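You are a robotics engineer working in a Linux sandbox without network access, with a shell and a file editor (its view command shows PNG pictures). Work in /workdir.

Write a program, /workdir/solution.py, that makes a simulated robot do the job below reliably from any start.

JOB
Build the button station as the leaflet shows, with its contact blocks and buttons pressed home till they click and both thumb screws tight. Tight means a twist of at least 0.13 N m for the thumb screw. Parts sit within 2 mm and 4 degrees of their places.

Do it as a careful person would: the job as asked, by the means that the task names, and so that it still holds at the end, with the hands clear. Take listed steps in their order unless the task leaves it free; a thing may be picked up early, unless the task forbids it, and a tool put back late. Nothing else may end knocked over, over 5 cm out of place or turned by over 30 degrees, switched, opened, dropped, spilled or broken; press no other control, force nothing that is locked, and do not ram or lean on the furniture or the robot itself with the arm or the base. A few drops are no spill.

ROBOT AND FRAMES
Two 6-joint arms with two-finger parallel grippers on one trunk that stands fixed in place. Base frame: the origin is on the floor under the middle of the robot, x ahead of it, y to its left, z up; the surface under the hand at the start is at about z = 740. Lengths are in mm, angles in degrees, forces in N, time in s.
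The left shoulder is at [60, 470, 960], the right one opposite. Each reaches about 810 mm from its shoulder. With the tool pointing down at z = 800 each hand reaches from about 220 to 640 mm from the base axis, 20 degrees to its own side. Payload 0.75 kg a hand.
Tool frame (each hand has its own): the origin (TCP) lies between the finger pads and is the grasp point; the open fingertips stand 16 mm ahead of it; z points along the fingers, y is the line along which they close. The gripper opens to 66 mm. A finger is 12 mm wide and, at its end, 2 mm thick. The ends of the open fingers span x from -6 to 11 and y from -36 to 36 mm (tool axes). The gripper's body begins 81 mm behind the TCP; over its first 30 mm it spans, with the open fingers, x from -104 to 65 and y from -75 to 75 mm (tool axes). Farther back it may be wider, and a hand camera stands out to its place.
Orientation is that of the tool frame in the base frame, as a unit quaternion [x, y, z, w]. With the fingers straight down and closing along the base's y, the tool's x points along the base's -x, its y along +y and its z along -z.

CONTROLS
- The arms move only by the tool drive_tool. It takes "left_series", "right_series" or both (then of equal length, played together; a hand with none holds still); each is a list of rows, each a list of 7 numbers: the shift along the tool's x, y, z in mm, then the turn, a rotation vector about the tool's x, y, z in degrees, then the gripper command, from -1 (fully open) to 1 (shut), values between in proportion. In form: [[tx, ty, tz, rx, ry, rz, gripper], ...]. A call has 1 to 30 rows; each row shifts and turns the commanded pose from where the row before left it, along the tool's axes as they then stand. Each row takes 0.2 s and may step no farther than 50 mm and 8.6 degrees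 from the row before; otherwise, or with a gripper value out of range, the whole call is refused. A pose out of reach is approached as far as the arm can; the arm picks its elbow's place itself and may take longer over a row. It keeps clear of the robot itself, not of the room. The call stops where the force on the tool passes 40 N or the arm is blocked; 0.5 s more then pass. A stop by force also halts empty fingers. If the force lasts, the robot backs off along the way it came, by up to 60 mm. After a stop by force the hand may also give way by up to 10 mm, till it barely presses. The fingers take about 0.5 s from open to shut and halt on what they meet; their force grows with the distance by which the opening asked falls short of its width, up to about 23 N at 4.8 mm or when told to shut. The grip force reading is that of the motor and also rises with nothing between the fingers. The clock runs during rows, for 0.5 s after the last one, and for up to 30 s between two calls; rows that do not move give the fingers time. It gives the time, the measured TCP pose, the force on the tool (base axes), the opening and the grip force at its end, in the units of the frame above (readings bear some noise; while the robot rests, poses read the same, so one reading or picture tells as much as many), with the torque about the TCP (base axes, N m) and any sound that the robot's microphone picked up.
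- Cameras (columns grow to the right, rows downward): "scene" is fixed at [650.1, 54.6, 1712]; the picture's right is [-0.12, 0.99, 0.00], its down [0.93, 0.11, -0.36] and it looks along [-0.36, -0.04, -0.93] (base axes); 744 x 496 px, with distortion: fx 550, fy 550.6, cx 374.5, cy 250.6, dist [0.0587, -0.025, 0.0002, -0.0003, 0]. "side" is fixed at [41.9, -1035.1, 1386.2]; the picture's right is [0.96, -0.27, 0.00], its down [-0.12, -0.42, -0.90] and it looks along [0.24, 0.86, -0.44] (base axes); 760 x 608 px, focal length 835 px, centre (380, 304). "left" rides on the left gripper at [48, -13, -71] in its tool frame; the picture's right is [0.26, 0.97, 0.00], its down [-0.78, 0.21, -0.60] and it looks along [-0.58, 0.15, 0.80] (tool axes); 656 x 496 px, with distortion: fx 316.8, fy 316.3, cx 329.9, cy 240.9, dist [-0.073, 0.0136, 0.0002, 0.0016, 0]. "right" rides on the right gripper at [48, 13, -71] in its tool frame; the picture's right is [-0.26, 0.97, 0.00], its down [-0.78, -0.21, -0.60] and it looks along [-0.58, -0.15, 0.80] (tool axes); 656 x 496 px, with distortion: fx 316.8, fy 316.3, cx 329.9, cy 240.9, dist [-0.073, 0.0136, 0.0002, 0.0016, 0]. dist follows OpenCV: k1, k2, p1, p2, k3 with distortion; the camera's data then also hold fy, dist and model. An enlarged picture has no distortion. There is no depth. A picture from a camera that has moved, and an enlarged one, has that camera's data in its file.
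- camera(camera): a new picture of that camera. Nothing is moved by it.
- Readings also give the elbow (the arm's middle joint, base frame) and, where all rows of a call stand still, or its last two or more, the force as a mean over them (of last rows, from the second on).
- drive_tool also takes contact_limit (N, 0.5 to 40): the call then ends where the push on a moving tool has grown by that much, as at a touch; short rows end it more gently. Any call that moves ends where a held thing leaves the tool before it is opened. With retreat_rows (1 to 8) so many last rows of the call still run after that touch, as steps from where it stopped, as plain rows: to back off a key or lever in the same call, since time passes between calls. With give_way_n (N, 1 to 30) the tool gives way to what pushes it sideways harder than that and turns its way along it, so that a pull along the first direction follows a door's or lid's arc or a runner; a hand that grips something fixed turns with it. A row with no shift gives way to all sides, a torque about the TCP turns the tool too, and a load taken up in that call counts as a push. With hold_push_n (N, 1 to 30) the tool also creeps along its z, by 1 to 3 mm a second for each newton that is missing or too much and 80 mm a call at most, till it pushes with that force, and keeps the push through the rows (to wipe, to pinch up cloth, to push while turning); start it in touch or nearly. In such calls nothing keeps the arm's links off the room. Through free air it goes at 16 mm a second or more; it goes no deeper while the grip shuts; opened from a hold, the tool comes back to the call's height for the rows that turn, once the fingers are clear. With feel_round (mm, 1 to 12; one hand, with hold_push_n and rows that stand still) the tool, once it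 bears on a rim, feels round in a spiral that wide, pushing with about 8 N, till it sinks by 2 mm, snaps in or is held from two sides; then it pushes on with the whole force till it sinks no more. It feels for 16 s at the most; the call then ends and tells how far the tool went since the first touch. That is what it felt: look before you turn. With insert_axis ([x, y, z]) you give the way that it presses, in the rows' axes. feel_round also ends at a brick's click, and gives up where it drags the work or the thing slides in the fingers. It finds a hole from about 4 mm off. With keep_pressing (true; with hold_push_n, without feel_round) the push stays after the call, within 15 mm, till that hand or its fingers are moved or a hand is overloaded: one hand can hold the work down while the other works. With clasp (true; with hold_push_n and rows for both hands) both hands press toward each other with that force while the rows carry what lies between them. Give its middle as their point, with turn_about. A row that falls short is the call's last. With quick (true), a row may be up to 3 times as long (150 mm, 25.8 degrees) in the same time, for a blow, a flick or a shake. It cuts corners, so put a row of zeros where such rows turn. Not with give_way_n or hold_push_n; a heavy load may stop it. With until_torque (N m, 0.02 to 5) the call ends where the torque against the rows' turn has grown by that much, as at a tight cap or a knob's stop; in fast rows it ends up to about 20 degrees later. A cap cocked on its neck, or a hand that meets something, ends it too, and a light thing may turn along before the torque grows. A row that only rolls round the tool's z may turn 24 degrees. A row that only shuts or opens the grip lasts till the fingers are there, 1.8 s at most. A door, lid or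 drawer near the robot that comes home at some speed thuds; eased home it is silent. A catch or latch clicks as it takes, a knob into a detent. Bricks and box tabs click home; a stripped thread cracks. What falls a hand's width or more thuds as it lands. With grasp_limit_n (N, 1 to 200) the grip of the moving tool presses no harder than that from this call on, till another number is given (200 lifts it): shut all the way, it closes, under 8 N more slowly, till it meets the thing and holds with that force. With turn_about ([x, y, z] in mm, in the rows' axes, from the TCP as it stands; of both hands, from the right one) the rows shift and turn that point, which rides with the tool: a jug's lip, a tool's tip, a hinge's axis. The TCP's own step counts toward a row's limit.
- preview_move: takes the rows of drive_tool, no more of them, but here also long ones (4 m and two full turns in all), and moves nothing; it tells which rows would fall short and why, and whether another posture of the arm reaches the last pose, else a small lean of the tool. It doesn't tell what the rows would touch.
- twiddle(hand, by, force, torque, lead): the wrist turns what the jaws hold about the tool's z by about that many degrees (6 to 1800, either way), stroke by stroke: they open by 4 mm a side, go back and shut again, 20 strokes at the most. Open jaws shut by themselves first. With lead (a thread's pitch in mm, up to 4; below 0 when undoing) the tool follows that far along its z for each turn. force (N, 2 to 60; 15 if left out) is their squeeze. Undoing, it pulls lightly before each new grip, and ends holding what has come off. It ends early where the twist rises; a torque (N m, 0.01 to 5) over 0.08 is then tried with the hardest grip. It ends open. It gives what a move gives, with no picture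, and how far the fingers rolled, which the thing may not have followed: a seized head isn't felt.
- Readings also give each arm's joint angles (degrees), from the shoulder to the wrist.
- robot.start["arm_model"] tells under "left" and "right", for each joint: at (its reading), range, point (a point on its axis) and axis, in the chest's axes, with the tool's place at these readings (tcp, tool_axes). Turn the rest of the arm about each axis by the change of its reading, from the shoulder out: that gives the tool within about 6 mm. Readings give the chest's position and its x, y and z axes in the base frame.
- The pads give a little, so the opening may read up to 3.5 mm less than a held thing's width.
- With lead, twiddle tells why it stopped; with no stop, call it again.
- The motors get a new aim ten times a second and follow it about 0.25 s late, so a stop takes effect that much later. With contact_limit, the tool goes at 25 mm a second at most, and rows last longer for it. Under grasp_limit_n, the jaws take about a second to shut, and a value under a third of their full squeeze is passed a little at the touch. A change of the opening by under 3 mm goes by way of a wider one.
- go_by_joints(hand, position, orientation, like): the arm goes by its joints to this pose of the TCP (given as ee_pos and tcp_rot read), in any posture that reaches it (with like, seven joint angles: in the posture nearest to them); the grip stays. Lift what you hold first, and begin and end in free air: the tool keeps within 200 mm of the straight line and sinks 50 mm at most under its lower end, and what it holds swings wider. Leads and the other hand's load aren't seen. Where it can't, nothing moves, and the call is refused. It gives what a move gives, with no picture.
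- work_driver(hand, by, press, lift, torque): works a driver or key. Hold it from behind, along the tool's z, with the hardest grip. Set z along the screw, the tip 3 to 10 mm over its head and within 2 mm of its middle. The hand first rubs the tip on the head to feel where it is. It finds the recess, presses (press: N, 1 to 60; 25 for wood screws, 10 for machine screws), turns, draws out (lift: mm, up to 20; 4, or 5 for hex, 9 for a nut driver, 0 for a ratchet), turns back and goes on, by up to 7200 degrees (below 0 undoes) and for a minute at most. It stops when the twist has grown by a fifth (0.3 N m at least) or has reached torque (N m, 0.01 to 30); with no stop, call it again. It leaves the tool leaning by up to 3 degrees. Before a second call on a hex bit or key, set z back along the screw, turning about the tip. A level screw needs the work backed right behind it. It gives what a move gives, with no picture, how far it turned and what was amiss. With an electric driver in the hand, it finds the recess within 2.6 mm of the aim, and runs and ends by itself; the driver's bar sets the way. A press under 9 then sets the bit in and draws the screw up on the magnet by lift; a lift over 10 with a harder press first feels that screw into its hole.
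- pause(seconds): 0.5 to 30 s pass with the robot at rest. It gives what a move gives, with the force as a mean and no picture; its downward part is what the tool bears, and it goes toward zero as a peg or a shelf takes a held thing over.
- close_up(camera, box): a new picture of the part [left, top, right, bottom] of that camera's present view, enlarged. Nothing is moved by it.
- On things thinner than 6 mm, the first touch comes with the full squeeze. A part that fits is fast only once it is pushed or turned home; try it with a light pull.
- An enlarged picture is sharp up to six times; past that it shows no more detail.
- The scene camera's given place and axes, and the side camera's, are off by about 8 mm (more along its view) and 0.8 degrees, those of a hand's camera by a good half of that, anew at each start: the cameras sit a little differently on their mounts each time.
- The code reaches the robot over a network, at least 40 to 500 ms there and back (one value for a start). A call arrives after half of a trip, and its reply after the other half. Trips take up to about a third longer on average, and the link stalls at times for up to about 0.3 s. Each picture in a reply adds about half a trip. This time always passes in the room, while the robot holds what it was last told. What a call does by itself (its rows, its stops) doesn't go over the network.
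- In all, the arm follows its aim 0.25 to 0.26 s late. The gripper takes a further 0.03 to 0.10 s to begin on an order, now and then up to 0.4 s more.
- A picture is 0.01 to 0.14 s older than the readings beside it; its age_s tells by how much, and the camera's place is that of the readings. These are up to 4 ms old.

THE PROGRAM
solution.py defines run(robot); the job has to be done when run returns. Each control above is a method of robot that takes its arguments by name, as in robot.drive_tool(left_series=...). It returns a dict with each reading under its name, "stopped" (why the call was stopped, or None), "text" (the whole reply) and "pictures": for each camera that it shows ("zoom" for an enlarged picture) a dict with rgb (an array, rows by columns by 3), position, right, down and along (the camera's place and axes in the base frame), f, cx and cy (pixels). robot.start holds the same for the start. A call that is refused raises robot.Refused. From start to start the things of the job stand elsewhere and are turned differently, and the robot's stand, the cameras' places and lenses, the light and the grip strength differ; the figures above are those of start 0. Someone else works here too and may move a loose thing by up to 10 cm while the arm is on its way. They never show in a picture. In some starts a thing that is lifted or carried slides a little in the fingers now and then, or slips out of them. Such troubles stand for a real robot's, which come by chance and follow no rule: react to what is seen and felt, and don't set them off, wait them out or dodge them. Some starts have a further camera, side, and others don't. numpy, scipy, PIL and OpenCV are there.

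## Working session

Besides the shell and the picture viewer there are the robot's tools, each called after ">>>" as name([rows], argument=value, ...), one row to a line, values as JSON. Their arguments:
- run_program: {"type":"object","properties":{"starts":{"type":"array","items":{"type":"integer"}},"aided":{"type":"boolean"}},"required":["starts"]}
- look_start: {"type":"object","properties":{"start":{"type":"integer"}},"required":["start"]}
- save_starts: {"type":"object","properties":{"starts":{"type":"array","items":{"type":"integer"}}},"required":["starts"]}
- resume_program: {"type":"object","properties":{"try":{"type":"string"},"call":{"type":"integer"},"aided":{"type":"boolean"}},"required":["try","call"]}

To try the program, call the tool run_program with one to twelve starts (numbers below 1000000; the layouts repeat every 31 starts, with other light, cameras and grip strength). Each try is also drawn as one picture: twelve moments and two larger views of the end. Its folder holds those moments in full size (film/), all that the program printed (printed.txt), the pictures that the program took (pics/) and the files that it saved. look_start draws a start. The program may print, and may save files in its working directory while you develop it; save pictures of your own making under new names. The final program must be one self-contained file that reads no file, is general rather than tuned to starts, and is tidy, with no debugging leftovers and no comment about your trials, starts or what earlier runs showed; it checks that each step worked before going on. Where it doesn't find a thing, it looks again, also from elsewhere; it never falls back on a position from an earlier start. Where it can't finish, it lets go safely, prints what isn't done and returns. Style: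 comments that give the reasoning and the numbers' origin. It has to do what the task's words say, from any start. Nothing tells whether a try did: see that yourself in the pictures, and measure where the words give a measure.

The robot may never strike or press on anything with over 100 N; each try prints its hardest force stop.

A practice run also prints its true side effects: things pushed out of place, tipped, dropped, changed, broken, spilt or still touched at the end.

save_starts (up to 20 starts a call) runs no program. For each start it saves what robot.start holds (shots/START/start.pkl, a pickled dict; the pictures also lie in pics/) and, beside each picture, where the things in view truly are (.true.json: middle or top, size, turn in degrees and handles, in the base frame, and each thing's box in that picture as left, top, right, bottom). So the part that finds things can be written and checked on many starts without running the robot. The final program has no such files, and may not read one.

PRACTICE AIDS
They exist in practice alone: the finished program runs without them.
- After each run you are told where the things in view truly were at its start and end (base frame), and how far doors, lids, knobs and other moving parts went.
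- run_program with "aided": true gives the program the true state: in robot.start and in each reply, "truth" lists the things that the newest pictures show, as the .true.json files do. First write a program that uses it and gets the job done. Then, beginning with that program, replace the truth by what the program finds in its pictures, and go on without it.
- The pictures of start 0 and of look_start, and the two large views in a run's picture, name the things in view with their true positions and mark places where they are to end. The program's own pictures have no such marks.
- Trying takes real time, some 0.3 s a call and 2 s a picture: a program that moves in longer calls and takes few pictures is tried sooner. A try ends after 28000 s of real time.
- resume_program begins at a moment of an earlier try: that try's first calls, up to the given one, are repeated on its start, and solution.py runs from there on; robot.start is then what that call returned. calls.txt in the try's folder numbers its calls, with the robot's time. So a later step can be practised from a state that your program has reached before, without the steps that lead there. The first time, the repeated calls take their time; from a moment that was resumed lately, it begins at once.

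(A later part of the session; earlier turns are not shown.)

View /workdir/view/sc0.png

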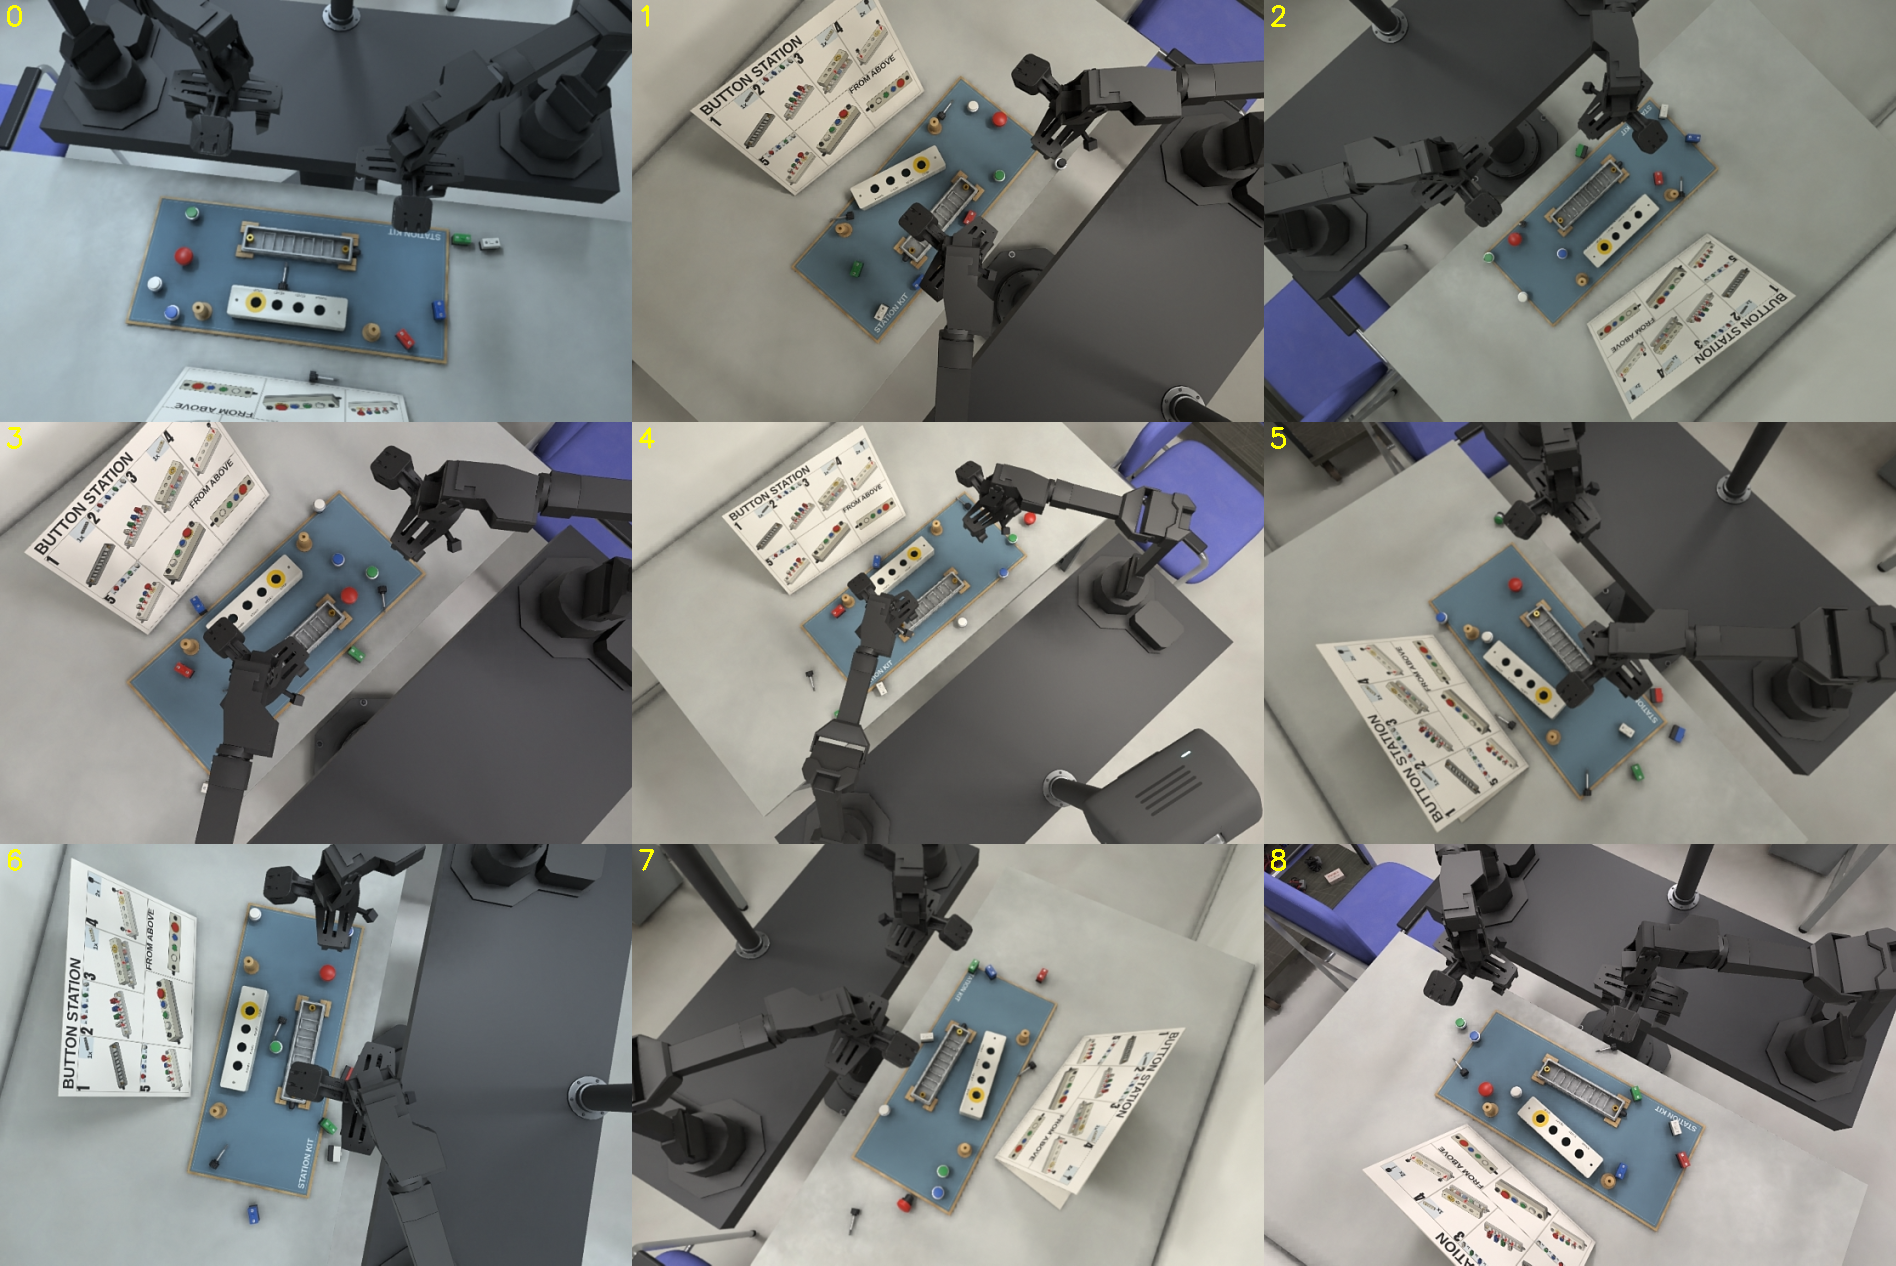

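```bash
cd /workdir; python3 - <<'E'
import json,pickle,glob
for i in range(31):
    T={}
    for f in glob.glob(f'/workdir/shots/{i}/pics/*.true.json'):
        for x in json.load(open(f))['things']:
            T[(x['name'],tuple(x['centre']))]=x
    print(i, len(T))
    for k in sorted(T):
        x=T[k]
        if x['name'] in('station base','station kit board','station cover'): continue
        print('   ',x['name'].replace('contact ','').replace('button station ',''),[int(v) for v in x['centre']],int(x['yaw']),x['tilt'],[int(v) for v in x['foot_top_z']], {a:b for a,b in x.items() if a not in('name','centre','yaw','tilt','foot_top_z','size','box')} or '', end=';')
    print()
E
```

```text
0 13
    blue button [517, -255, 763] -60 0 [749, 778] ;    blue block [447, 268, 764] 100 0 [749, 780] ;    green button [306, -263, 763] 178 0 [749, 778] ;    green block [289, 313, 755] -179 0 [740, 771] ;    red button [403, -257, 767] 111 0 [749, 786] ;    red block [511, 204, 764] 135 0 [749, 780] ;    thumb screw [415, -48, 759] 90 90 [749, 769] ;    thumb screw [601, 57, 750] -1 90 [736, 764] ;    white button [465, -303, 763] 114 0 [749, 778] ;    white block [292, 372, 755] 10 0 [740, 771] ;
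1 13
    blue button [303, -281, 754] -77 180 [740, 769] ;    blue block [382, 165, 764] 177 0 [749, 780] ;    green button [400, -155, 763] -151 0 [749, 778] ;    green block [517, 239, 764] -159 0 [749, 780] ;    red button [490, -264, 767] 56 0 [749, 786] ;    red block [389, -28, 764] -169 0 [749, 780] ;    thumb screw [612, -205, 759] -175 90 [746, 771] ;    thumb screw [630, 171, 759] -38 90 [746, 771] ;    white button [563, -249, 763] -164 0 [749, 778] ;    white block [405, 276, 764] 12 0 [749, 780] ;
2 13
    blue button [515, -89, 763] -109 0 [749, 778] ;    blue block [533, 389, 764] 131 0 [749, 780] ;    green button [385, -241, 763] -107 0 [749, 778] ;    green block [344, 144, 749] -152 90 [740, 758] ;    red button [398, -155, 767] -90 0 [749, 786] ;    red block [547, 244, 764] 54 0 [749, 780] ;    thumb screw [380, -114, 778] -55 180 [749, 807] ;    thumb screw [608, 275, 759] 46 90 [747, 771] ;    white button [527, -247, 763] 36 0 [749, 778] ;    white block [424, 381, 764] 37 0 [749, 780] ;
3 14
    blue button [471, -224, 763] -56 0 [749, 778] ;    blue block [610, 67, 760] -100 21 [740, 781] ;    leaflet [765, -5, 873] -82 0 [740, 1005] ;    green button [398, -257, 763] 138 0 [749, 778] ;    green block [293, -107, 755] -81 0 [740, 771] ;    red button [395, -183, 767] 33 0 [749, 786] ;    red block [523, 182, 764] 106 0 [749, 780] ;    thumb screw [339, -235, 759] 51 90 [746, 771] ;    thumb screw [418, 130, 759] -38 90 [746, 771] ;    white button [592, -283, 763] -2 0 [749, 778] ;    white block [303, 302, 755] -59 0 [740, 771] ;
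4 13
    blue button [318, -302, 763] -83 0 [749, 778] ;    blue block [589, -48, 764] -139 0 [749, 780] ;    green button [378, -394, 763] 80 0 [749, 778] ;    green block [319, 303, 755] -7 0 [740, 771] ;    red button [392, -478, 758] -18 0 [740, 777] ;    red block [547, 130, 764] -179 0 [749, 780] ;    thumb screw [444, 313, 747] 78 80 [728, 766] ;    thumb screw [568, -367, 756] -88 80 [739, 773] ;    white button [289, -115, 754] -47 0 [740, 769] ;    white block [297, 178, 760] 75 19 [740, 780] ;
5 14
    blue button [591, -227, 763] 0 0 [749, 778] ;    blue block [317, 375, 749] -69 90 [740, 758] ;    leaflet [735, -6, 873] -91 0 [740, 1005] ;    green button [299, -378, 754] -57 74 [731, 777] ;    green block [451, 378, 755] -17 0 [740, 771] ;    red button [390, -178, 767] 146 0 [749, 786] ;    red block [293, 274, 749] -32 90 [740, 758] ;    thumb screw [556, 319, 759] 140 90 [746, 771] ;    thumb screw [623, 81, 750] -161 90 [736, 764] ;    white button [531, -111, 763] -14 0 [749, 778] ;    white block [409, 290, 764] -164 0 [749, 780] ;
6 13
    blue button [353, -272, 763] 135 0 [749, 778] ;    blue block [428, 395, 755] 22 0 [740, 771] ;    green button [457, 24, 763] -159 0 [749, 778] ;    green block [306, 173, 762] 62 27 [739, 784] ;    red button [377, -165, 767] 8 0 [749, 786] ;    red block [282, 50, 749] -77 90 [740, 758] ;    thumb screw [462, -19, 759] -13 90 [746, 771] ;    thumb screw [528, 286, 759] 158 90 [745, 773] ;    white button [569, -267, 763] -54 0 [749, 778] ;    white block [278, 231, 749] 8 90 [740, 758] ;
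7 13
    blue button [546, -319, 763] 103 0 [749, 778] ;    blue block [385, 280, 764] 59 0 [749, 780] ;    green button [533, -271, 763] 171 0 [749, 778] ;    green block [333, 273, 764] -2 0 [749, 780] ;    red button [490, -375, 756] 165 71 [727, 785] ;    red block [518, 346, 755] 175 0 [740, 771] ;    thumb screw [401, -469, 750] -161 90 [737, 763] ;    thumb screw [600, 64, 751] 145 92 [737, 764] ;    white button [331, -212, 763] 54 0 [749, 778] ;    white block [325, 14, 764] 123 0 [749, 780] ;
8 13
    blue button [415, -293, 763] 60 0 [749, 778] ;    blue block [520, 205, 764] 95 0 [749, 780] ;    green button [401, -352, 754] 14 0 [740, 769] ;    green block [336, 149, 764] 135 0 [749, 780] ;    red button [519, -184, 767] -69 0 [749, 786] ;    red block [422, 321, 764] -41 0 [749, 780] ;    thumb screw [263, 22, 747] -144 80 [729, 765] ;    thumb screw [501, -285, 759] 161 90 [749, 769] ;    white button [486, -116, 763] -58 0 [749, 778] ;    white block [363, 272, 764] 133 0 [749, 780] ;
9 13
    blue button [457, -196, 763] -101 0 [749, 778] ;    blue block [560, 164, 764] -123 0 [749, 780] ;    green button [247, -317, 754] 155 180 [740, 769] ;    green block [355, 127, 764] 176 0 [749, 780] ;    red button [334, -260, 767] 96 0 [749, 786] ;    red block [310, 229, 749] 166 90 [740, 758] ;    thumb screw [462, -527, 747] -124 80 [731, 763] ;    thumb screw [528, 14, 759] -124 90 [749, 769] ;    white button [286, -17, 754] 74 0 [740, 769] ;    white block [404, 116, 764] 9 0 [749, 780] ;
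10 13
    blue button [391, -213, 754] -83 0 [740, 769] ;    blue block [433, 308, 764] -45 0 [749, 780] ;    green button [332, -81, 763] -54 0 [749, 778] ;    green block [594, 200, 764] 170 0 [749, 780] ;    red button [387, -147, 767] 125 0 [749, 786] ;    red block [456, 205, 764] -147 0 [749, 780] ;    thumb screw [320, 69, 752] -62 94 [736, 768] ;    thumb screw [466, 40, 759] 120 90 [746, 771] ;    white button [465, 103, 763] -96 0 [749, 778] ;    white block [360, 432, 764] 2 0 [749, 780] ;
11 13
    blue button [589, -285, 763] 82 0 [749, 778] ;    blue block [629, 76, 749] 43 90 [740, 758] ;    green button [500, -389, 763] -24 0 [749, 778] ;    green block [553, 134, 764] -112 0 [749, 780] ;    red button [437, -513, 756] -49 71 [730, 781] ;    red block [332, 193, 764] 135 0 [749, 780] ;    thumb screw [290, 74, 769] -82 180 [740, 798] ;    thumb screw [573, -340, 759] -1 90 [746, 771] ;    white button [309, -423, 754] 11 0 [740, 769] ;    white block [388, 142, 764] 98 0 [749, 780] ;
12 13
    blue button [587, -242, 763] 19 0 [749, 778] ;    blue block [504, 248, 764] -80 0 [749, 780] ;    green button [251, -102, 754] 98 180 [740, 769] ;    green block [610, 74, 760] 87 20 [740, 781] ;    red button [467, -400, 756] 10 71 [727, 785] ;    red block [417, 266, 764] -105 0 [749, 780] ;    thumb screw [532, -233, 759] -166 90 [746, 772] ;    thumb screw [653, -184, 750] -158 90 [737, 762] ;    white button [384, -184, 763] 70 0 [749, 778] ;    white block [317, 37, 764] -109 0 [749, 780] ;
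13 13
    blue button [384, -129, 763] -167 0 [749, 778] ;    blue block [422, 367, 764] -115 0 [749, 780] ;    green button [375, 102, 763] 90 0 [749, 778] ;    green block [334, -2, 749] 161 90 [740, 758] ;    red button [386, -227, 767] 170 0 [749, 786] ;    red block [385, 300, 764] 87 0 [749, 780] ;    thumb screw [388, 59, 759] 153 90 [748, 770] ;    thumb screw [631, 209, 759] -76 90 [746, 771] ;    white button [580, -157, 763] -158 0 [749, 778] ;    white block [667, 72, 749] 40 90 [740, 758] ;
14 13
    blue button [256, -146, 754] 45 180 [740, 769] ;    blue block [513, 237, 764] 161 0 [749, 780] ;    green button [320, -273, 763] 64 0 [749, 778] ;    green block [445, 325, 764] 121 0 [749, 780] ;    red button [525, -249, 767] 101 0 [749, 786] ;    red block [349, 269, 764] 83 0 [749, 780] ;    thumb screw [308, -361, 750] 104 90 [736, 764] ;    thumb screw [418, 384, 747] -76 80 [732, 762] ;    white button [591, -208, 763] 18 0 [749, 778] ;    white block [336, -20, 764] -26 0 [749, 780] ;
15 14
    blue button [607, 4, 754] 130 180 [740, 769] ;    blue block [456, 430, 755] -99 0 [740, 771] ;    leaflet [713, 73, 873] -83 0 [740, 1005] ;    green button [368, -331, 754] -26 74 [734, 774] ;    green block [278, 244, 764] 98 0 [749, 780] ;    red button [295, -304, 758] -176 0 [740, 777] ;    red block [280, 351, 764] -75 0 [749, 780] ;    thumb screw [347, 311, 759] 158 90 [746, 771] ;    thumb screw [564, 108, 769] 64 180 [740, 798] ;    white button [436, -297, 754] -111 0 [740, 769] ;    white block [487, 313, 764] 29 0 [749, 780] ;
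16 13
    blue button [364, -428, 754] 144 0 [740, 769] ;    blue block [498, 221, 764] 85 0 [749, 780] ;    green button [656, -291, 754] 84 180 [740, 769] ;    green block [485, 123, 764] -79 0 [749, 780] ;    red button [395, -257, 767] -4 0 [749, 786] ;    red block [484, 168, 764] -135 0 [749, 780] ;    thumb screw [384, -322, 759] 53 90 [749, 769] ;    thumb screw [458, 236, 759] -176 90 [749, 769] ;    white button [303, -238, 754] 176 0 [740, 769] ;    white block [303, 333, 755] 19 0 [740, 771] ;
17 13
    blue button [335, -361, 754] -80 180 [740, 769] ;    blue block [401, 321, 764] 127 0 [749, 780] ;    green button [432, -262, 763] 165 0 [749, 778] ;    green block [385, 243, 764] -90 0 [749, 780] ;    red button [344, -247, 767] 7 0 [749, 786] ;    red block [554, 284, 764] -178 0 [749, 780] ;    thumb screw [431, -373, 747] 137 80 [730, 764] ;    thumb screw [593, -111, 751] 36 94 [737, 765] ;    white button [556, -262, 763] 58 0 [749, 778] ;    white block [295, -68, 749] 165 90 [740, 758] ;
18 13
    blue button [583, -212, 763] 159 0 [749, 778] ;    blue block [357, 89, 764] -33 0 [749, 780] ;    green button [317, -397, 763] 54 0 [749, 778] ;    green block [562, 91, 764] 147 0 [749, 780] ;    red button [303, -343, 758] -173 0 [740, 777] ;    red block [378, 264, 755] -53 0 [740, 771] ;    thumb screw [328, -525, 747] 121 80 [728, 766] ;    thumb screw [337, 48, 778] -62 180 [749, 807] ;    white button [493, -441, 763] -128 0 [749, 778] ;    white block [405, 154, 764] -99 0 [749, 780] ;
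19 13
    blue button [292, -242, 754] 83 0 [740, 769] ;    blue block [559, 369, 764] -42 0 [749, 780] ;    green button [431, -218, 763] -130 0 [749, 778] ;    green block [467, 448, 755] 56 0 [740, 771] ;    red button [383, -320, 758] -7 0 [740, 777] ;    red block [279, 201, 755] -12 0 [740, 771] ;    thumb screw [420, 325, 759] 27 90 [746, 771] ;    thumb screw [538, -199, 759] -157 90 [746, 772] ;    white button [482, -194, 763] -13 0 [749, 778] ;    white block [331, 145, 764] 30 0 [749, 780] ;
20 13
    blue button [473, -225, 763] -23 0 [749, 778] ;    blue block [333, 140, 749] 114 90 [740, 758] ;    green button [313, -217, 754] -127 180 [740, 769] ;    green block [593, 252, 764] 62 0 [749, 780] ;    red button [459, -290, 767] 121 0 [749, 786] ;    red block [422, 422, 755] -120 0 [740, 771] ;    thumb screw [526, 288, 759] -161 90 [746, 771] ;    thumb screw [606, -274, 760] 17 92 [746, 773] ;    white button [463, -372, 754] -141 0 [740, 769] ;    white block [615, 361, 755] -18 0 [740, 771] ;
21 14
    blue button [319, -96, 763] 92 0 [749, 778] ;    blue block [467, 92, 764] 173 0 [749, 780] ;    leaflet [767, 45, 873] -84 0 [740, 1005] ;    green button [334, -214, 763] -19 0 [749, 778] ;    green block [566, 355, 764] -114 0 [749, 780] ;    red button [500, -214, 767] -117 0 [749, 786] ;    red block [535, 295, 764] 151 0 [749, 780] ;    thumb screw [455, 336, 759] -148 90 [747, 771] ;    thumb screw [586, -20, 759] 2 90 [747, 771] ;    white button [526, -89, 763] 53 0 [749, 778] ;    white block [286, 234, 755] 107 0 [740, 771] ;
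22 13
    blue button [512, -117, 763] -9 0 [749, 778] ;    blue block [550, 379, 764] 2 0 [749, 780] ;    green button [575, -150, 763] -6 0 [749, 778] ;    green block [318, 158, 764] -12 0 [749, 780] ;    red button [516, -183, 767] -41 0 [749, 786] ;    red block [283, 232, 749] 5 90 [740, 758] ;    thumb screw [452, 98, 759] 19 90 [746, 771] ;    thumb screw [500, 253, 759] 11 90 [746, 771] ;    white button [366, -249, 763] -59 0 [749, 778] ;    white block [356, 322, 764] -154 0 [749, 780] ;
23 13
    blue button [295, -79, 754] -157 0 [740, 769] ;    blue block [300, 304, 760] 126 19 [740, 781] ;    green button [536, -180, 763] -65 0 [749, 778] ;    green block [300, 128, 760] -127 19 [740, 781] ;    red button [326, -177, 767] -128 0 [749, 786] ;    red block [286, 224, 749] -10 90 [740, 758] ;    thumb screw [358, 334, 759] 110 90 [746, 772] ;    thumb screw [403, -29, 759] -144 90 [746, 771] ;    white button [518, -126, 763] 66 0 [749, 778] ;    white block [430, 307, 764] 170 0 [749, 780] ;
24 13
    blue button [323, -434, 763] -13 0 [749, 778] ;    blue block [422, 168, 764] -101 0 [749, 780] ;    green button [571, -375, 763] 101 0 [749, 778] ;    green block [529, 228, 755] 117 0 [740, 771] ;    red button [323, -277, 767] -83 0 [749, 786] ;    red block [614, 72, 760] -87 17 [740, 779] ;    thumb screw [365, -328, 759] 83 90 [746, 772] ;    thumb screw [457, -78, 759] 53 90 [746, 771] ;    white button [459, -316, 763] -176 0 [749, 778] ;    white block [617, -110, 749] 180 90 [740, 758] ;
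25 13
    blue button [515, -216, 763] 13 0 [749, 778] ;    blue block [291, 185, 749] 55 90 [740, 758] ;    green button [332, -23, 763] -139 0 [749, 778] ;    green block [438, 232, 764] 75 0 [749, 780] ;    red button [496, -292, 767] 87 0 [749, 786] ;    red block [503, 230, 764] -149 0 [749, 780] ;    thumb screw [319, 41, 753] -41 73 [733, 773] ;    thumb screw [536, -60, 759] 67 90 [746, 771] ;    white button [652, -326, 754] 47 180 [740, 769] ;    white block [472, 159, 764] 106 0 [749, 780] ;
26 13
    blue button [297, -455, 754] -24 0 [740, 769] ;    blue block [320, -164, 764] -30 0 [749, 780] ;    green button [482, -366, 763] -87 0 [749, 778] ;    green block [439, 113, 764] -123 0 [749, 780] ;    red button [655, -218, 760] 8 163 [736, 784] ;    red block [340, 171, 749] -105 90 [740, 758] ;    thumb screw [331, -341, 759] 136 90 [746, 772] ;    thumb screw [477, -146, 759] 175 90 [746, 771] ;    white button [256, -268, 754] -13 180 [740, 769] ;    white block [528, 129, 764] 179 0 [749, 780] ;
27 13
    blue button [498, -258, 754] -121 180 [740, 769] ;    blue block [438, 414, 764] -178 0 [749, 780] ;    green button [285, -20, 754] -70 0 [740, 769] ;    green block [425, 301, 764] -19 0 [749, 780] ;    red button [328, -146, 767] -174 0 [749, 786] ;    red block [618, 146, 755] 175 0 [740, 771] ;    thumb screw [316, 294, 759] 79 90 [749, 769] ;    thumb screw [397, -38, 759] 98 90 [749, 769] ;    white button [476, -35, 763] 170 0 [749, 778] ;    white block [316, 453, 761] 38 20 [740, 782] ;
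28 14
    blue button [458, -76, 763] 17 0 [749, 778] ;    blue block [593, 259, 764] 158 0 [749, 780] ;    leaflet [753, -37, 873] -83 0 [740, 1005] ;    green button [406, -199, 763] -2 0 [749, 778] ;    green block [519, 260, 764] -76 0 [749, 780] ;    red button [289, -193, 756] 89 71 [730, 781] ;    red block [438, 326, 764] 155 0 [749, 780] ;    thumb screw [326, -294, 759] 138 90 [749, 769] ;    thumb screw [504, 331, 759] -77 90 [749, 769] ;    white button [292, -59, 754] 102 0 [740, 769] ;    white block [278, 249, 755] -15 0 [740, 771] ;
29 14
    blue button [451, 56, 763] 0 0 [749, 778] ;    blue block [585, 196, 764] 119 0 [749, 780] ;    leaflet [753, -14, 873] -85 0 [740, 1005] ;    green button [332, -367, 754] -77 0 [740, 769] ;    green block [422, 265, 764] -13 0 [749, 780] ;    red button [444, -332, 758] 108 0 [740, 777] ;    red block [469, 190, 764] -84 0 [749, 780] ;    thumb screw [265, -51, 769] 61 180 [740, 798] ;    thumb screw [451, -223, 759] -70 90 [746, 771] ;    white button [258, -276, 754] 164 180 [740, 769] ;    white block [510, 352, 761] -6 23 [740, 782] ;
30 14
    blue button [320, 92, 763] 7 0 [749, 778] ;    blue block [438, 434, 764] -62 0 [749, 780] ;    leaflet [756, 213, 873] -91 0 [740, 1005] ;    green button [582, 44, 763] -47 0 [749, 778] ;    green block [302, 141, 761] 62 21 [740, 782] ;    red button [431, -236, 758] 94 0 [740, 777] ;    red block [585, 147, 764] 12 0 [749, 780] ;    thumb screw [492, 417, 759] -101 90 [746, 771] ;    thumb screw [567, -163, 759] 178 90 [746, 771] ;    white button [453, -177, 763] 88 0 [749, 778] ;    white block [399, 342, 764] 92 0 [749, 780] ;
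```

View /workdir/view/sd0.png

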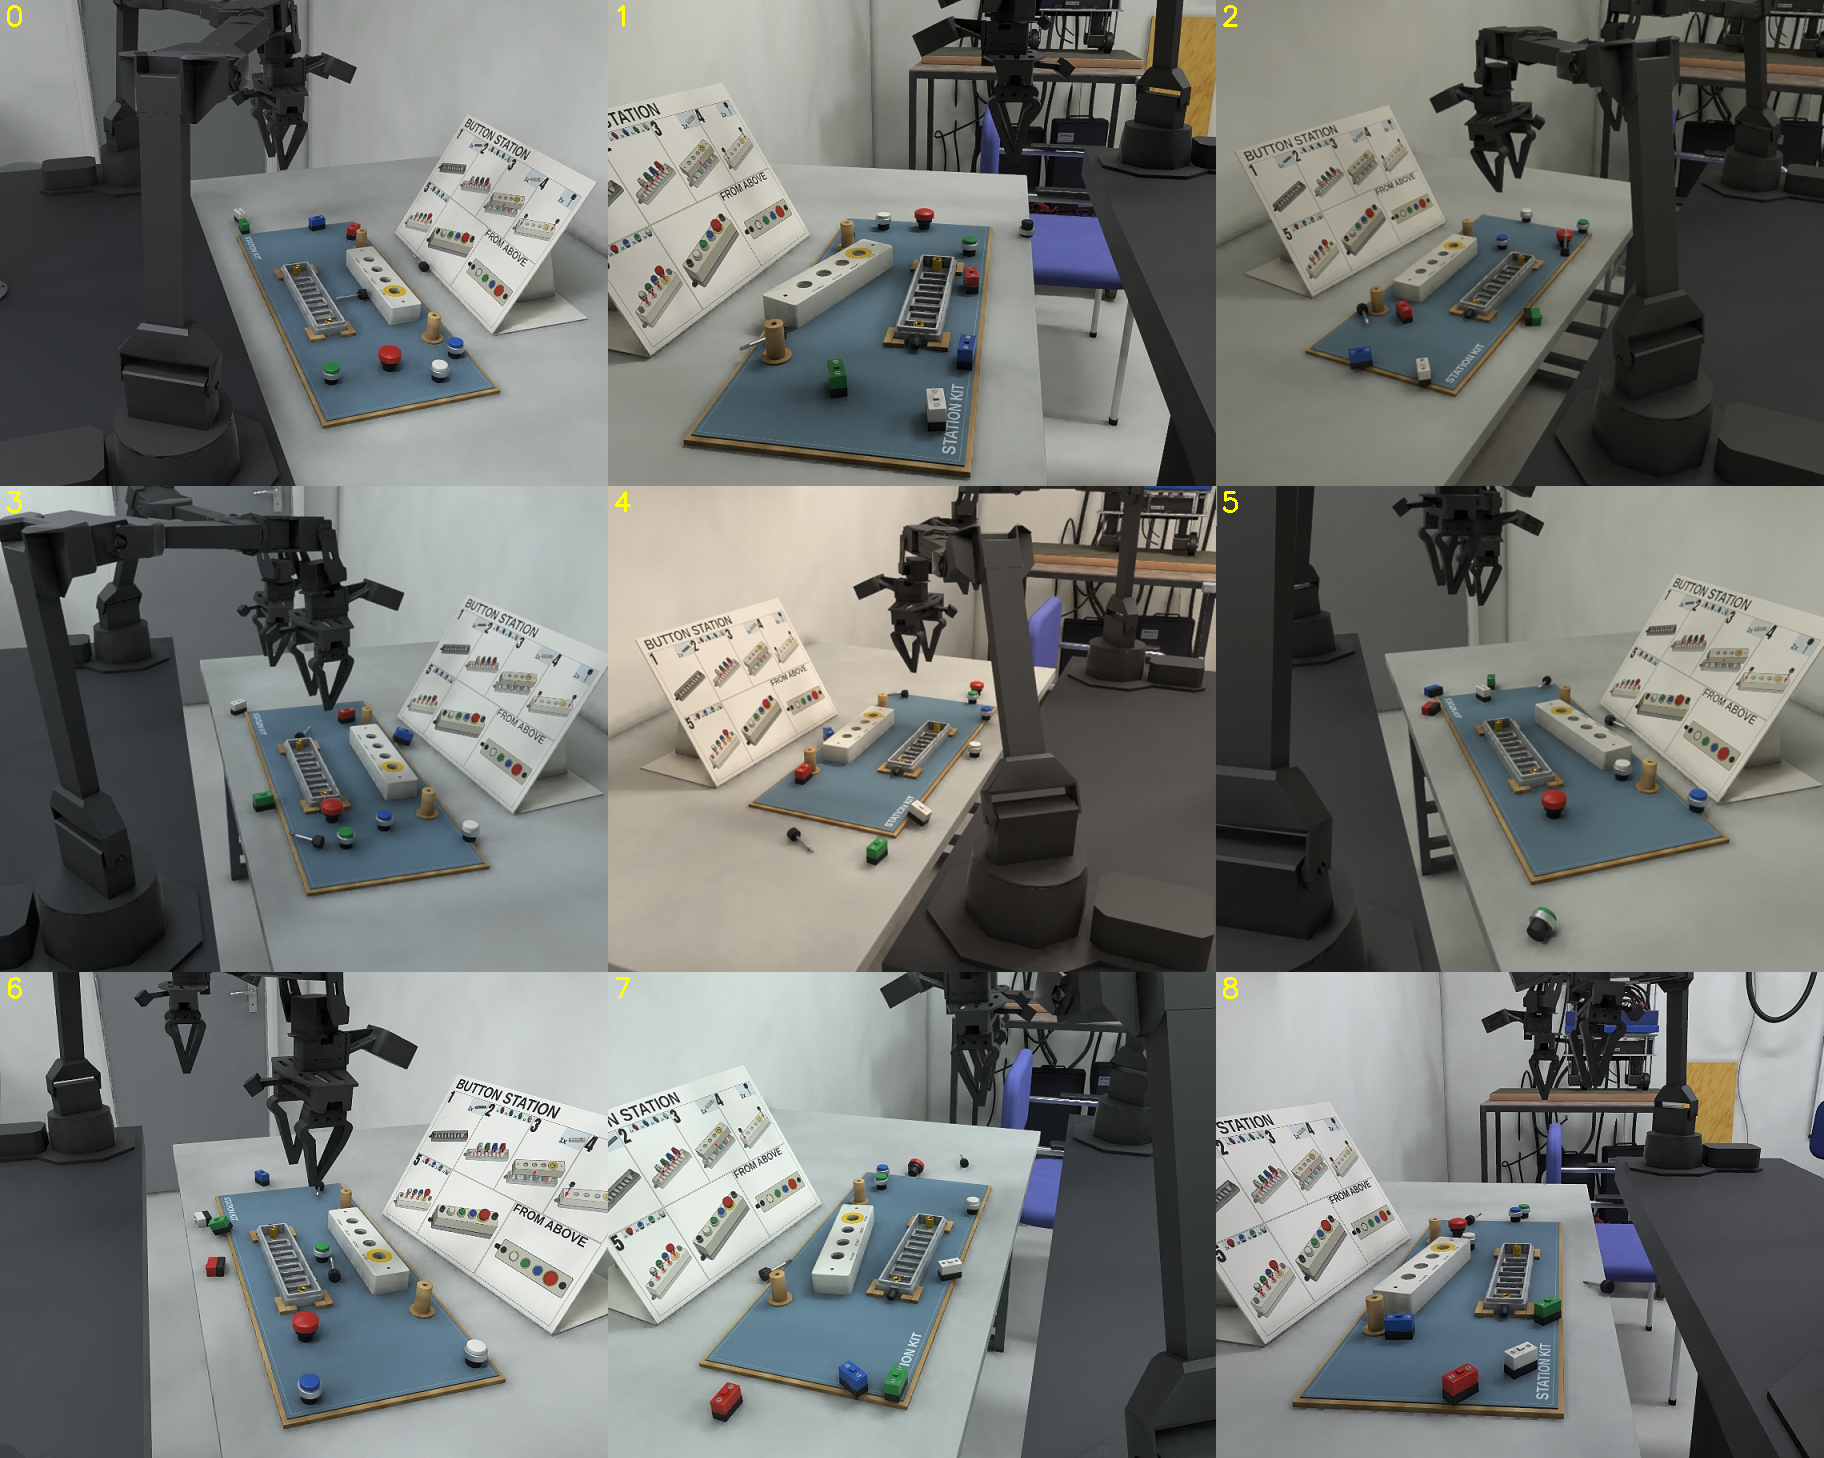

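```bash
cd /workdir; cat > solution.py <<'E'
import numpy as np, cv2
def run(robot):
    def z(cam,box,name):
        r=robot.close_up(camera=cam,box=box)
        p=r['pictures']['zoom']
        print(name,{k:(v.shape if k=='rgb' else v) for k,v in p.items()})
        print(r['text'])
        cv2.imwrite(name+'.png',p['rgb'][:,:,::-1])
    z('scene',[50,10,250,310],'z_leaf')
    z('side',[480,130,760,410],'z_leaf2')
    z('scene',[300,170,400,320],'z_base')
    z('side',[280,300,430,450],'z_base2')
    z('side',[380,290,530,440],'z_cover')
    z('side',[220,240,370,400],'z_blocks')
    print(robot.start.get('truth'))
    print([a for a in dir(robot) if not a.startswith('__')])
E
```

```text
(no output)
```

>>> run_program(starts=[6], aided=true)

```text
start 6: the program ran to its end; ended at 4 s after 6 calls; force stops 0; side effects: none; picture: runs/003_start6/film.png
truly, at the start (base frame, mm): station cover middle [530.0, 20.0, 767.0], turned -90.0 degrees; white contact block middle [278.0, 231.0, 749.0], turned 8.0 degrees; green contact block middle [306.0, 173.0, 762.0], turned 62.0 degrees; blue contact block middle [428.0, 395.0, 755.0], turned 22.0 degrees; red contact block middle [282.0, 50.0, 749.0], turned -77.0 degrees; white button middle [569.0, -267.0, 763.0], turned -54.0 degrees; green button middle [457.0, 24.0, 763.0], turned -159.0 degrees; blue button middle [353.0, -272.0, 763.0], turned 135.0 degrees; red button middle [377.0, -165.0, 767.0], turned 8.0 degrees; thumb screw middle [528.0, 286.0, 759.0], turned 158.0 degrees; thumb screw middle [462.0, -19.0, 759.0], turned -13.0 degrees; station base middle [395.0, 29.0, 760.0], turned -90.0 degrees; station kit board middle [455.0, 20.0, 767.0], turned -90.0 degrees
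truly, at the end (base frame, mm): station cover middle [530.0, 20.0, 767.0], turned -90.0 degrees; white contact block middle [278.0, 231.0, 749.0], turned 8.0 degrees; green contact block middle [306.0, 173.0, 762.0], turned 62.0 degrees; blue contact block middle [428.0, 395.0, 755.0], turned 22.0 degrees; red contact block middle [282.0, 50.0, 749.0], turned -77.0 degrees; white button middle [569.0, -267.0, 763.0], turned -54.0 degrees; green button middle [457.0, 24.0, 763.0], turned -159.0 degrees; blue button middle [353.0, -272.0, 763.0], turned 135.0 degrees; red button middle [377.0, -165.0, 767.0], turned 8.0 degrees; thumb screw middle [528.0, 286.0, 759.0], turned 158.0 degrees; thumb screw middle [462.0, -19.0, 759.0], turned -13.0 degrees; station base middle [395.0, 29.0, 760.0], turned -90.0 degrees; station kit board middle [455.0, 20.0, 767.0], turned -90.0 degrees
, -731.8, 1219. ]), 'right': array([ 0.9676, -0.2526,  0.    ]), 'down': array([-0.1118, -0.4283, -0.8967]), 'along': array([ 0.2265,  0.8676, -0.4427]), 'f': 2765.5, 'cx': 76.0, 'cy': 56.7, 'age_s': 0.079, 'rgb': (608, 760, 3)}
4.05 times; it has an f, cx and cy of its own
z_blocks {'position': array([ 220.9, -731.8, 1219. ]), 'right': array([ 0.9676, -0.2526,  0.    ]), 'down': array([-0.1118, -0.4283, -0.8967]), 'along': array([ 0.2265,  0.8676, -0.4427]), 'f': 2592.6, 'cx': 703.0, 'cy': 243.2, 'age_s': 0.088, 'rgb': (608, 760, 3)}
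3.80 times; it has an f, cx and cy of its own
[{'name': 'station cover', 'centre': [530.0, 20.0, 767.0], 'size': [232.0, 58.0, 36.0], 'yaw': -90.0, 'tilt': 0, 'foot_top_z': [749.0, 785.0]}, {'name': 'white contact block', 'centre': [278.0, 231.0, 749.0], 'size': [18.0, 34.0, 31.0], 'yaw': 8.0, 'tilt': 90, 'foot_top_z': [740.0, 758.0]}, {'name': 'green contact block', 'centre': [306.0, 173.0, 762.0], 'size': [18.0, 34.0, 31.0], 'yaw': 62.0, 'tilt': 27, 'foot_top_z': [739.0, 784.0]}, {'name': 'blue contact block', 'centre': [428.0, 395.0, 755.0], 'size': [18.0, 34.0, 31.0], 'yaw': 22.0, 'tilt': 0, 'foot_top_z': [740.0, 771.0]}, {'name': 'red contact block', 'centre': [282.0, 50.0, 749.0], 'size': [18.0, 34.0, 31.0], 'yaw': -77.0, 'tilt': 90, 'foot_top_z': [740.0, 758.0]}, {'name': 'white button', 'centre': [569.0, -267.0, 763.0], 'size': [29.0, 29.0, 29.0], 'yaw': -54.0, 'tilt': 0, 'foot_top_z': [749.0, 778.0]}, {'name': 'green button', 'centre': [457.0, 24.0, 763.0], 'size': [29.0, 29.0, 29.0], 'yaw': -159.0, 'tilt': 0, 'foot_top_z': [749.0, 778.0]}, {'name': 'blue button', 'centre': [353.0, -272.0, 763.0], 'size': [29.0, 29.0, 29.0], 'yaw': 135.0, 'tilt': 0, 'foot_top_z': [749.0, 778.0]}, {'name': 'red button', 'centre': [377.0, -165.0, 767.0], 'size': [36.0, 36.0, 37.0], 'yaw': 8.0, 'tilt': 0, 'foot_top_z': [749.0, 786.0]}, {'name': 'thumb screw', 'centre': [528.0, 286.0, 759.0], 'size': [20.0, 20.0, 58.0], 'yaw': 158.0, 'tilt': 90, 'foot_top_z': [745.0, 773.0]}, {'name': 'thumb screw', 'centre': [462.0, -19.0, 759.0], 'size': [20.0, 20.0, 58.0], 'yaw': -13.0, 'tilt': 90, 'foot_top_z': [746.0, 771.0]}, {'name': 'station base', 'centre': [395.0, 29.0, 760.0], 'size': [250.0, 58.0, 22.0], 'yaw': -90.0, 'tilt': 0, 'foot_top_z': [749.0, 771.0]}, {'name': 'station kit board',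 'centre': [455.0, 20.0, 767.0], 'size': [640.0, 280.0, 55.0], 'yaw': -90.0, 'tilt': 0, 'foot_top_z': [740.0, 795.0]}]
['Refused', '_answer', '_n', 'start']
```

```bash
cd /workdir; ls -R runs/003_start6; cat runs/003_start6/calls.txt; head -c 1500 runs/003_start6/printed.txt
```

```text
runs/003_start6:
calls.txt
film
film.png
pics
printed.txt
solution.py
z_base.png
z_base2.png
z_blocks.png
z_cover.png
z_leaf.png
z_leaf2.png

runs/003_start6/film:
00_0s.png
01_0s.png
02_0s.png
03_0s.png
04_0s.png
05_0s.png
06_4s.png
07_4s.png
08_4s.png
09_4s.png
10_4s.png
11_4s.png

runs/003_start6/pics:
000_left.json
000_left.png
000_right.json
000_right.png
000_scene.json
000_scene.png
000_side.json
000_side.png
001_zoom.json
001_zoom.png
002_zoom.json
002_zoom.png
003_zoom.json
003_zoom.png
004_zoom.json
004_zoom.png
005_zoom.json
005_zoom.png
006_zoom.json
006_zoom.png
1 0.3 s close_up
2 0.9 s close_up
3 1.6 s close_up
4 2.2 s close_up
5 2.9 s close_up
6 3.5 s close_up
z_leaf {'position': array([ 341.1,  110.4, 1784.8]), 'right': array([-0.9781, -0.2081,  0.    ]), 'down': array([-0.2074,  0.975 , -0.0797]), 'along': array([ 0.0166, -0.0779, -0.9968]), 'f': 903.6, 'cx': 622.6, 'cy': 400.4, 'age_s': 0.088, 'rgb': (500, 744, 3)}
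1.69 times; it has an f, cx and cy of its own
z_leaf2 {'position': array([ 220.9, -731.8, 1219. ]), 'right': array([ 0.9676, -0.2526,  0.    ]), 'down': array([-0.1118, -0.4283, -0.8967]), 'along': array([ 0.2265,  0.8676, -0.4427]), 'f': 1481.5, 'cx': -65.1, 'cy': 377.8, 'age_s': 0.086, 'rgb': (608, 760, 3)}
2.17 times; it has an f, cx and cy of its own
z_base {'position': array([ 341.1,  110.4, 1784.8]), 'right': array([-0.9781, -0.2081,  0.    ]), 'down': array([-0.2074,  0.975 , -0.0797]), 'along': array([ 0.0166, -0.0779, -0.9968]), 'f': 1789.9, 'cx': 453.7, 'cy': 268.6, 'age_s': 0.088, 'rgb': (500, 744, 3)}
3.34 times; it has an f, cx and cy of its own
z_base2 {'position': array([ 220.9, -731.8, 1219. ]), 'right': array([ 0.9676, -0.2526,  0.    ]), 'down': array([-0.1118, -0.4283, -0.8967]), 'along': array([ 0.2265,  0.8676, -0.4427]), 'f': 2765.5, 'cx': 481.3, 'cy': 16.2, 'age_s': 0.087, 'rgb': (608, 760, 3)}
4.05 times; it has an f, cx and cy of its own
z_cover {'position': array([ 220.9, -731.8, 1219. ]), 'right': array([ 0.9676, -0.2526,  0.    ]), 'down': array([-0.1118, -0.4283, -0.8967]), 'along': array([ 0.2265,  0.8676, -0.4427]), 'f': 2765.5, 'cx': 76.0, 'cy': 56.7, 'age_s': 0.079, 'rgb': (608, 760, 3
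```

View /workdir/runs/003_start6/film.png

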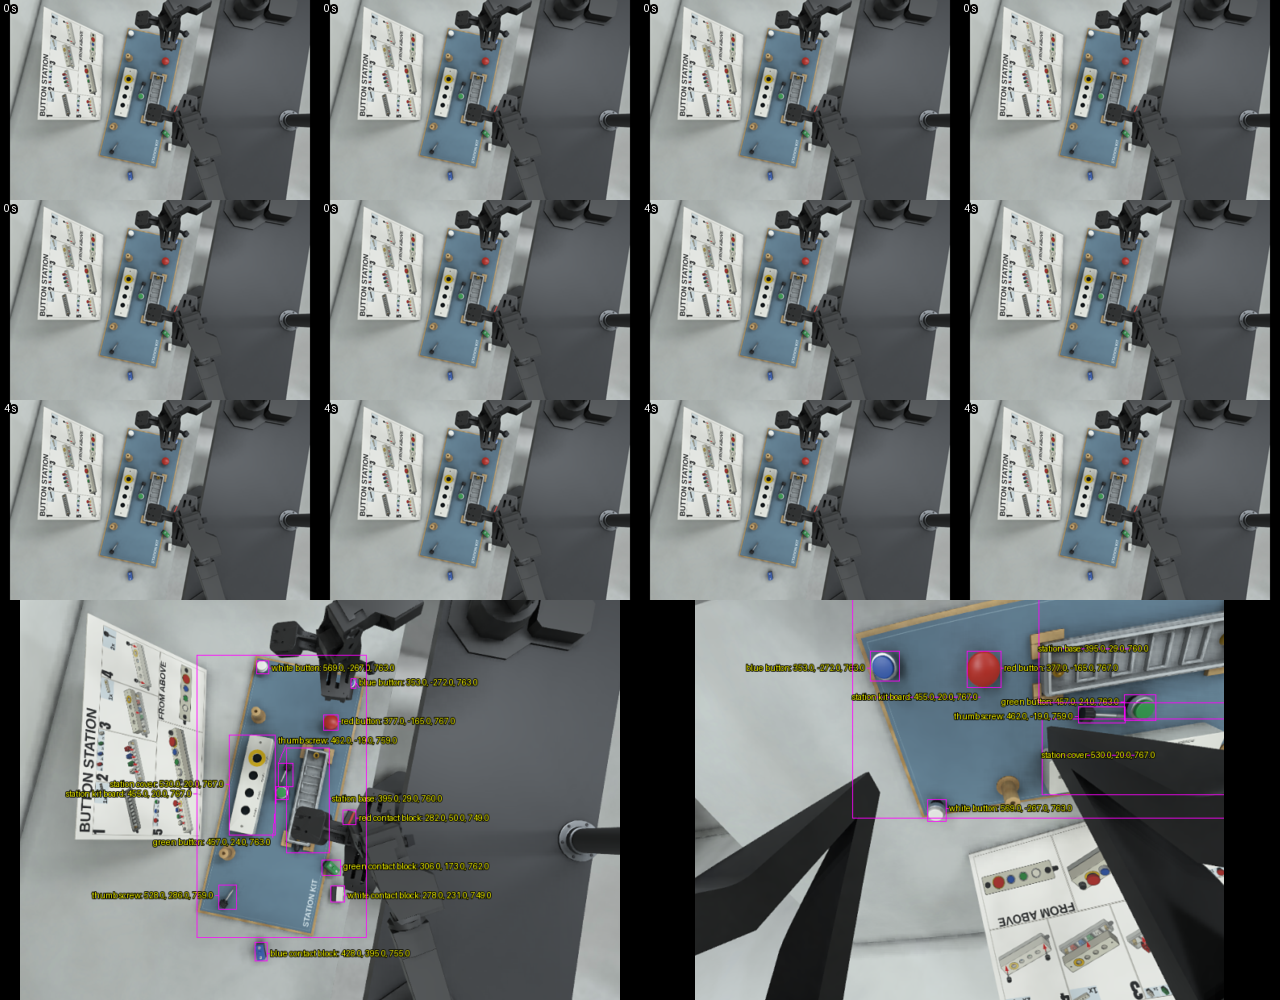

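```bash
cd /workdir; cat > dev/mont.py <<'E'
import sys, cv2, numpy as np
# usage: mont.py out cols scale files...
out=sys.argv[1]; cols=int(sys.argv[2]); sc=float(sys.argv[3])
ims=[]
for f in sys.argv[4:]:
    im=cv2.imread(f)
    im=cv2.resize(im,None,fx=sc,fy=sc,interpolation=cv2.INTER_AREA if sc<1 else cv2.INTER_CUBIC)
    cv2.putText(im,f.split('/')[-1][:-4],(3,14),0,0.5,(0,255,255),1)
    ims.append(im)
h=max(i.shape[0] for i in ims); w=max(i.shape[1] for i in ims)
rows=(len(ims)+cols-1)//cols
S=np.zeros((rows*h,cols*w,3),np.uint8)
for k,im in enumerate(ims):
    S[k//cols*h:k//cols*h+im.shape[0],k%cols*w:k%cols*w+im.shape[1]]=im
cv2.imwrite(out,S)
E
R=runs/003_start6; python3 dev/mont.py view/a.png 2 1 $R/z_leaf2.png $R/z_base2.png $R/z_cover.png $R/z_blocks.png
```

```text
(no output)
```

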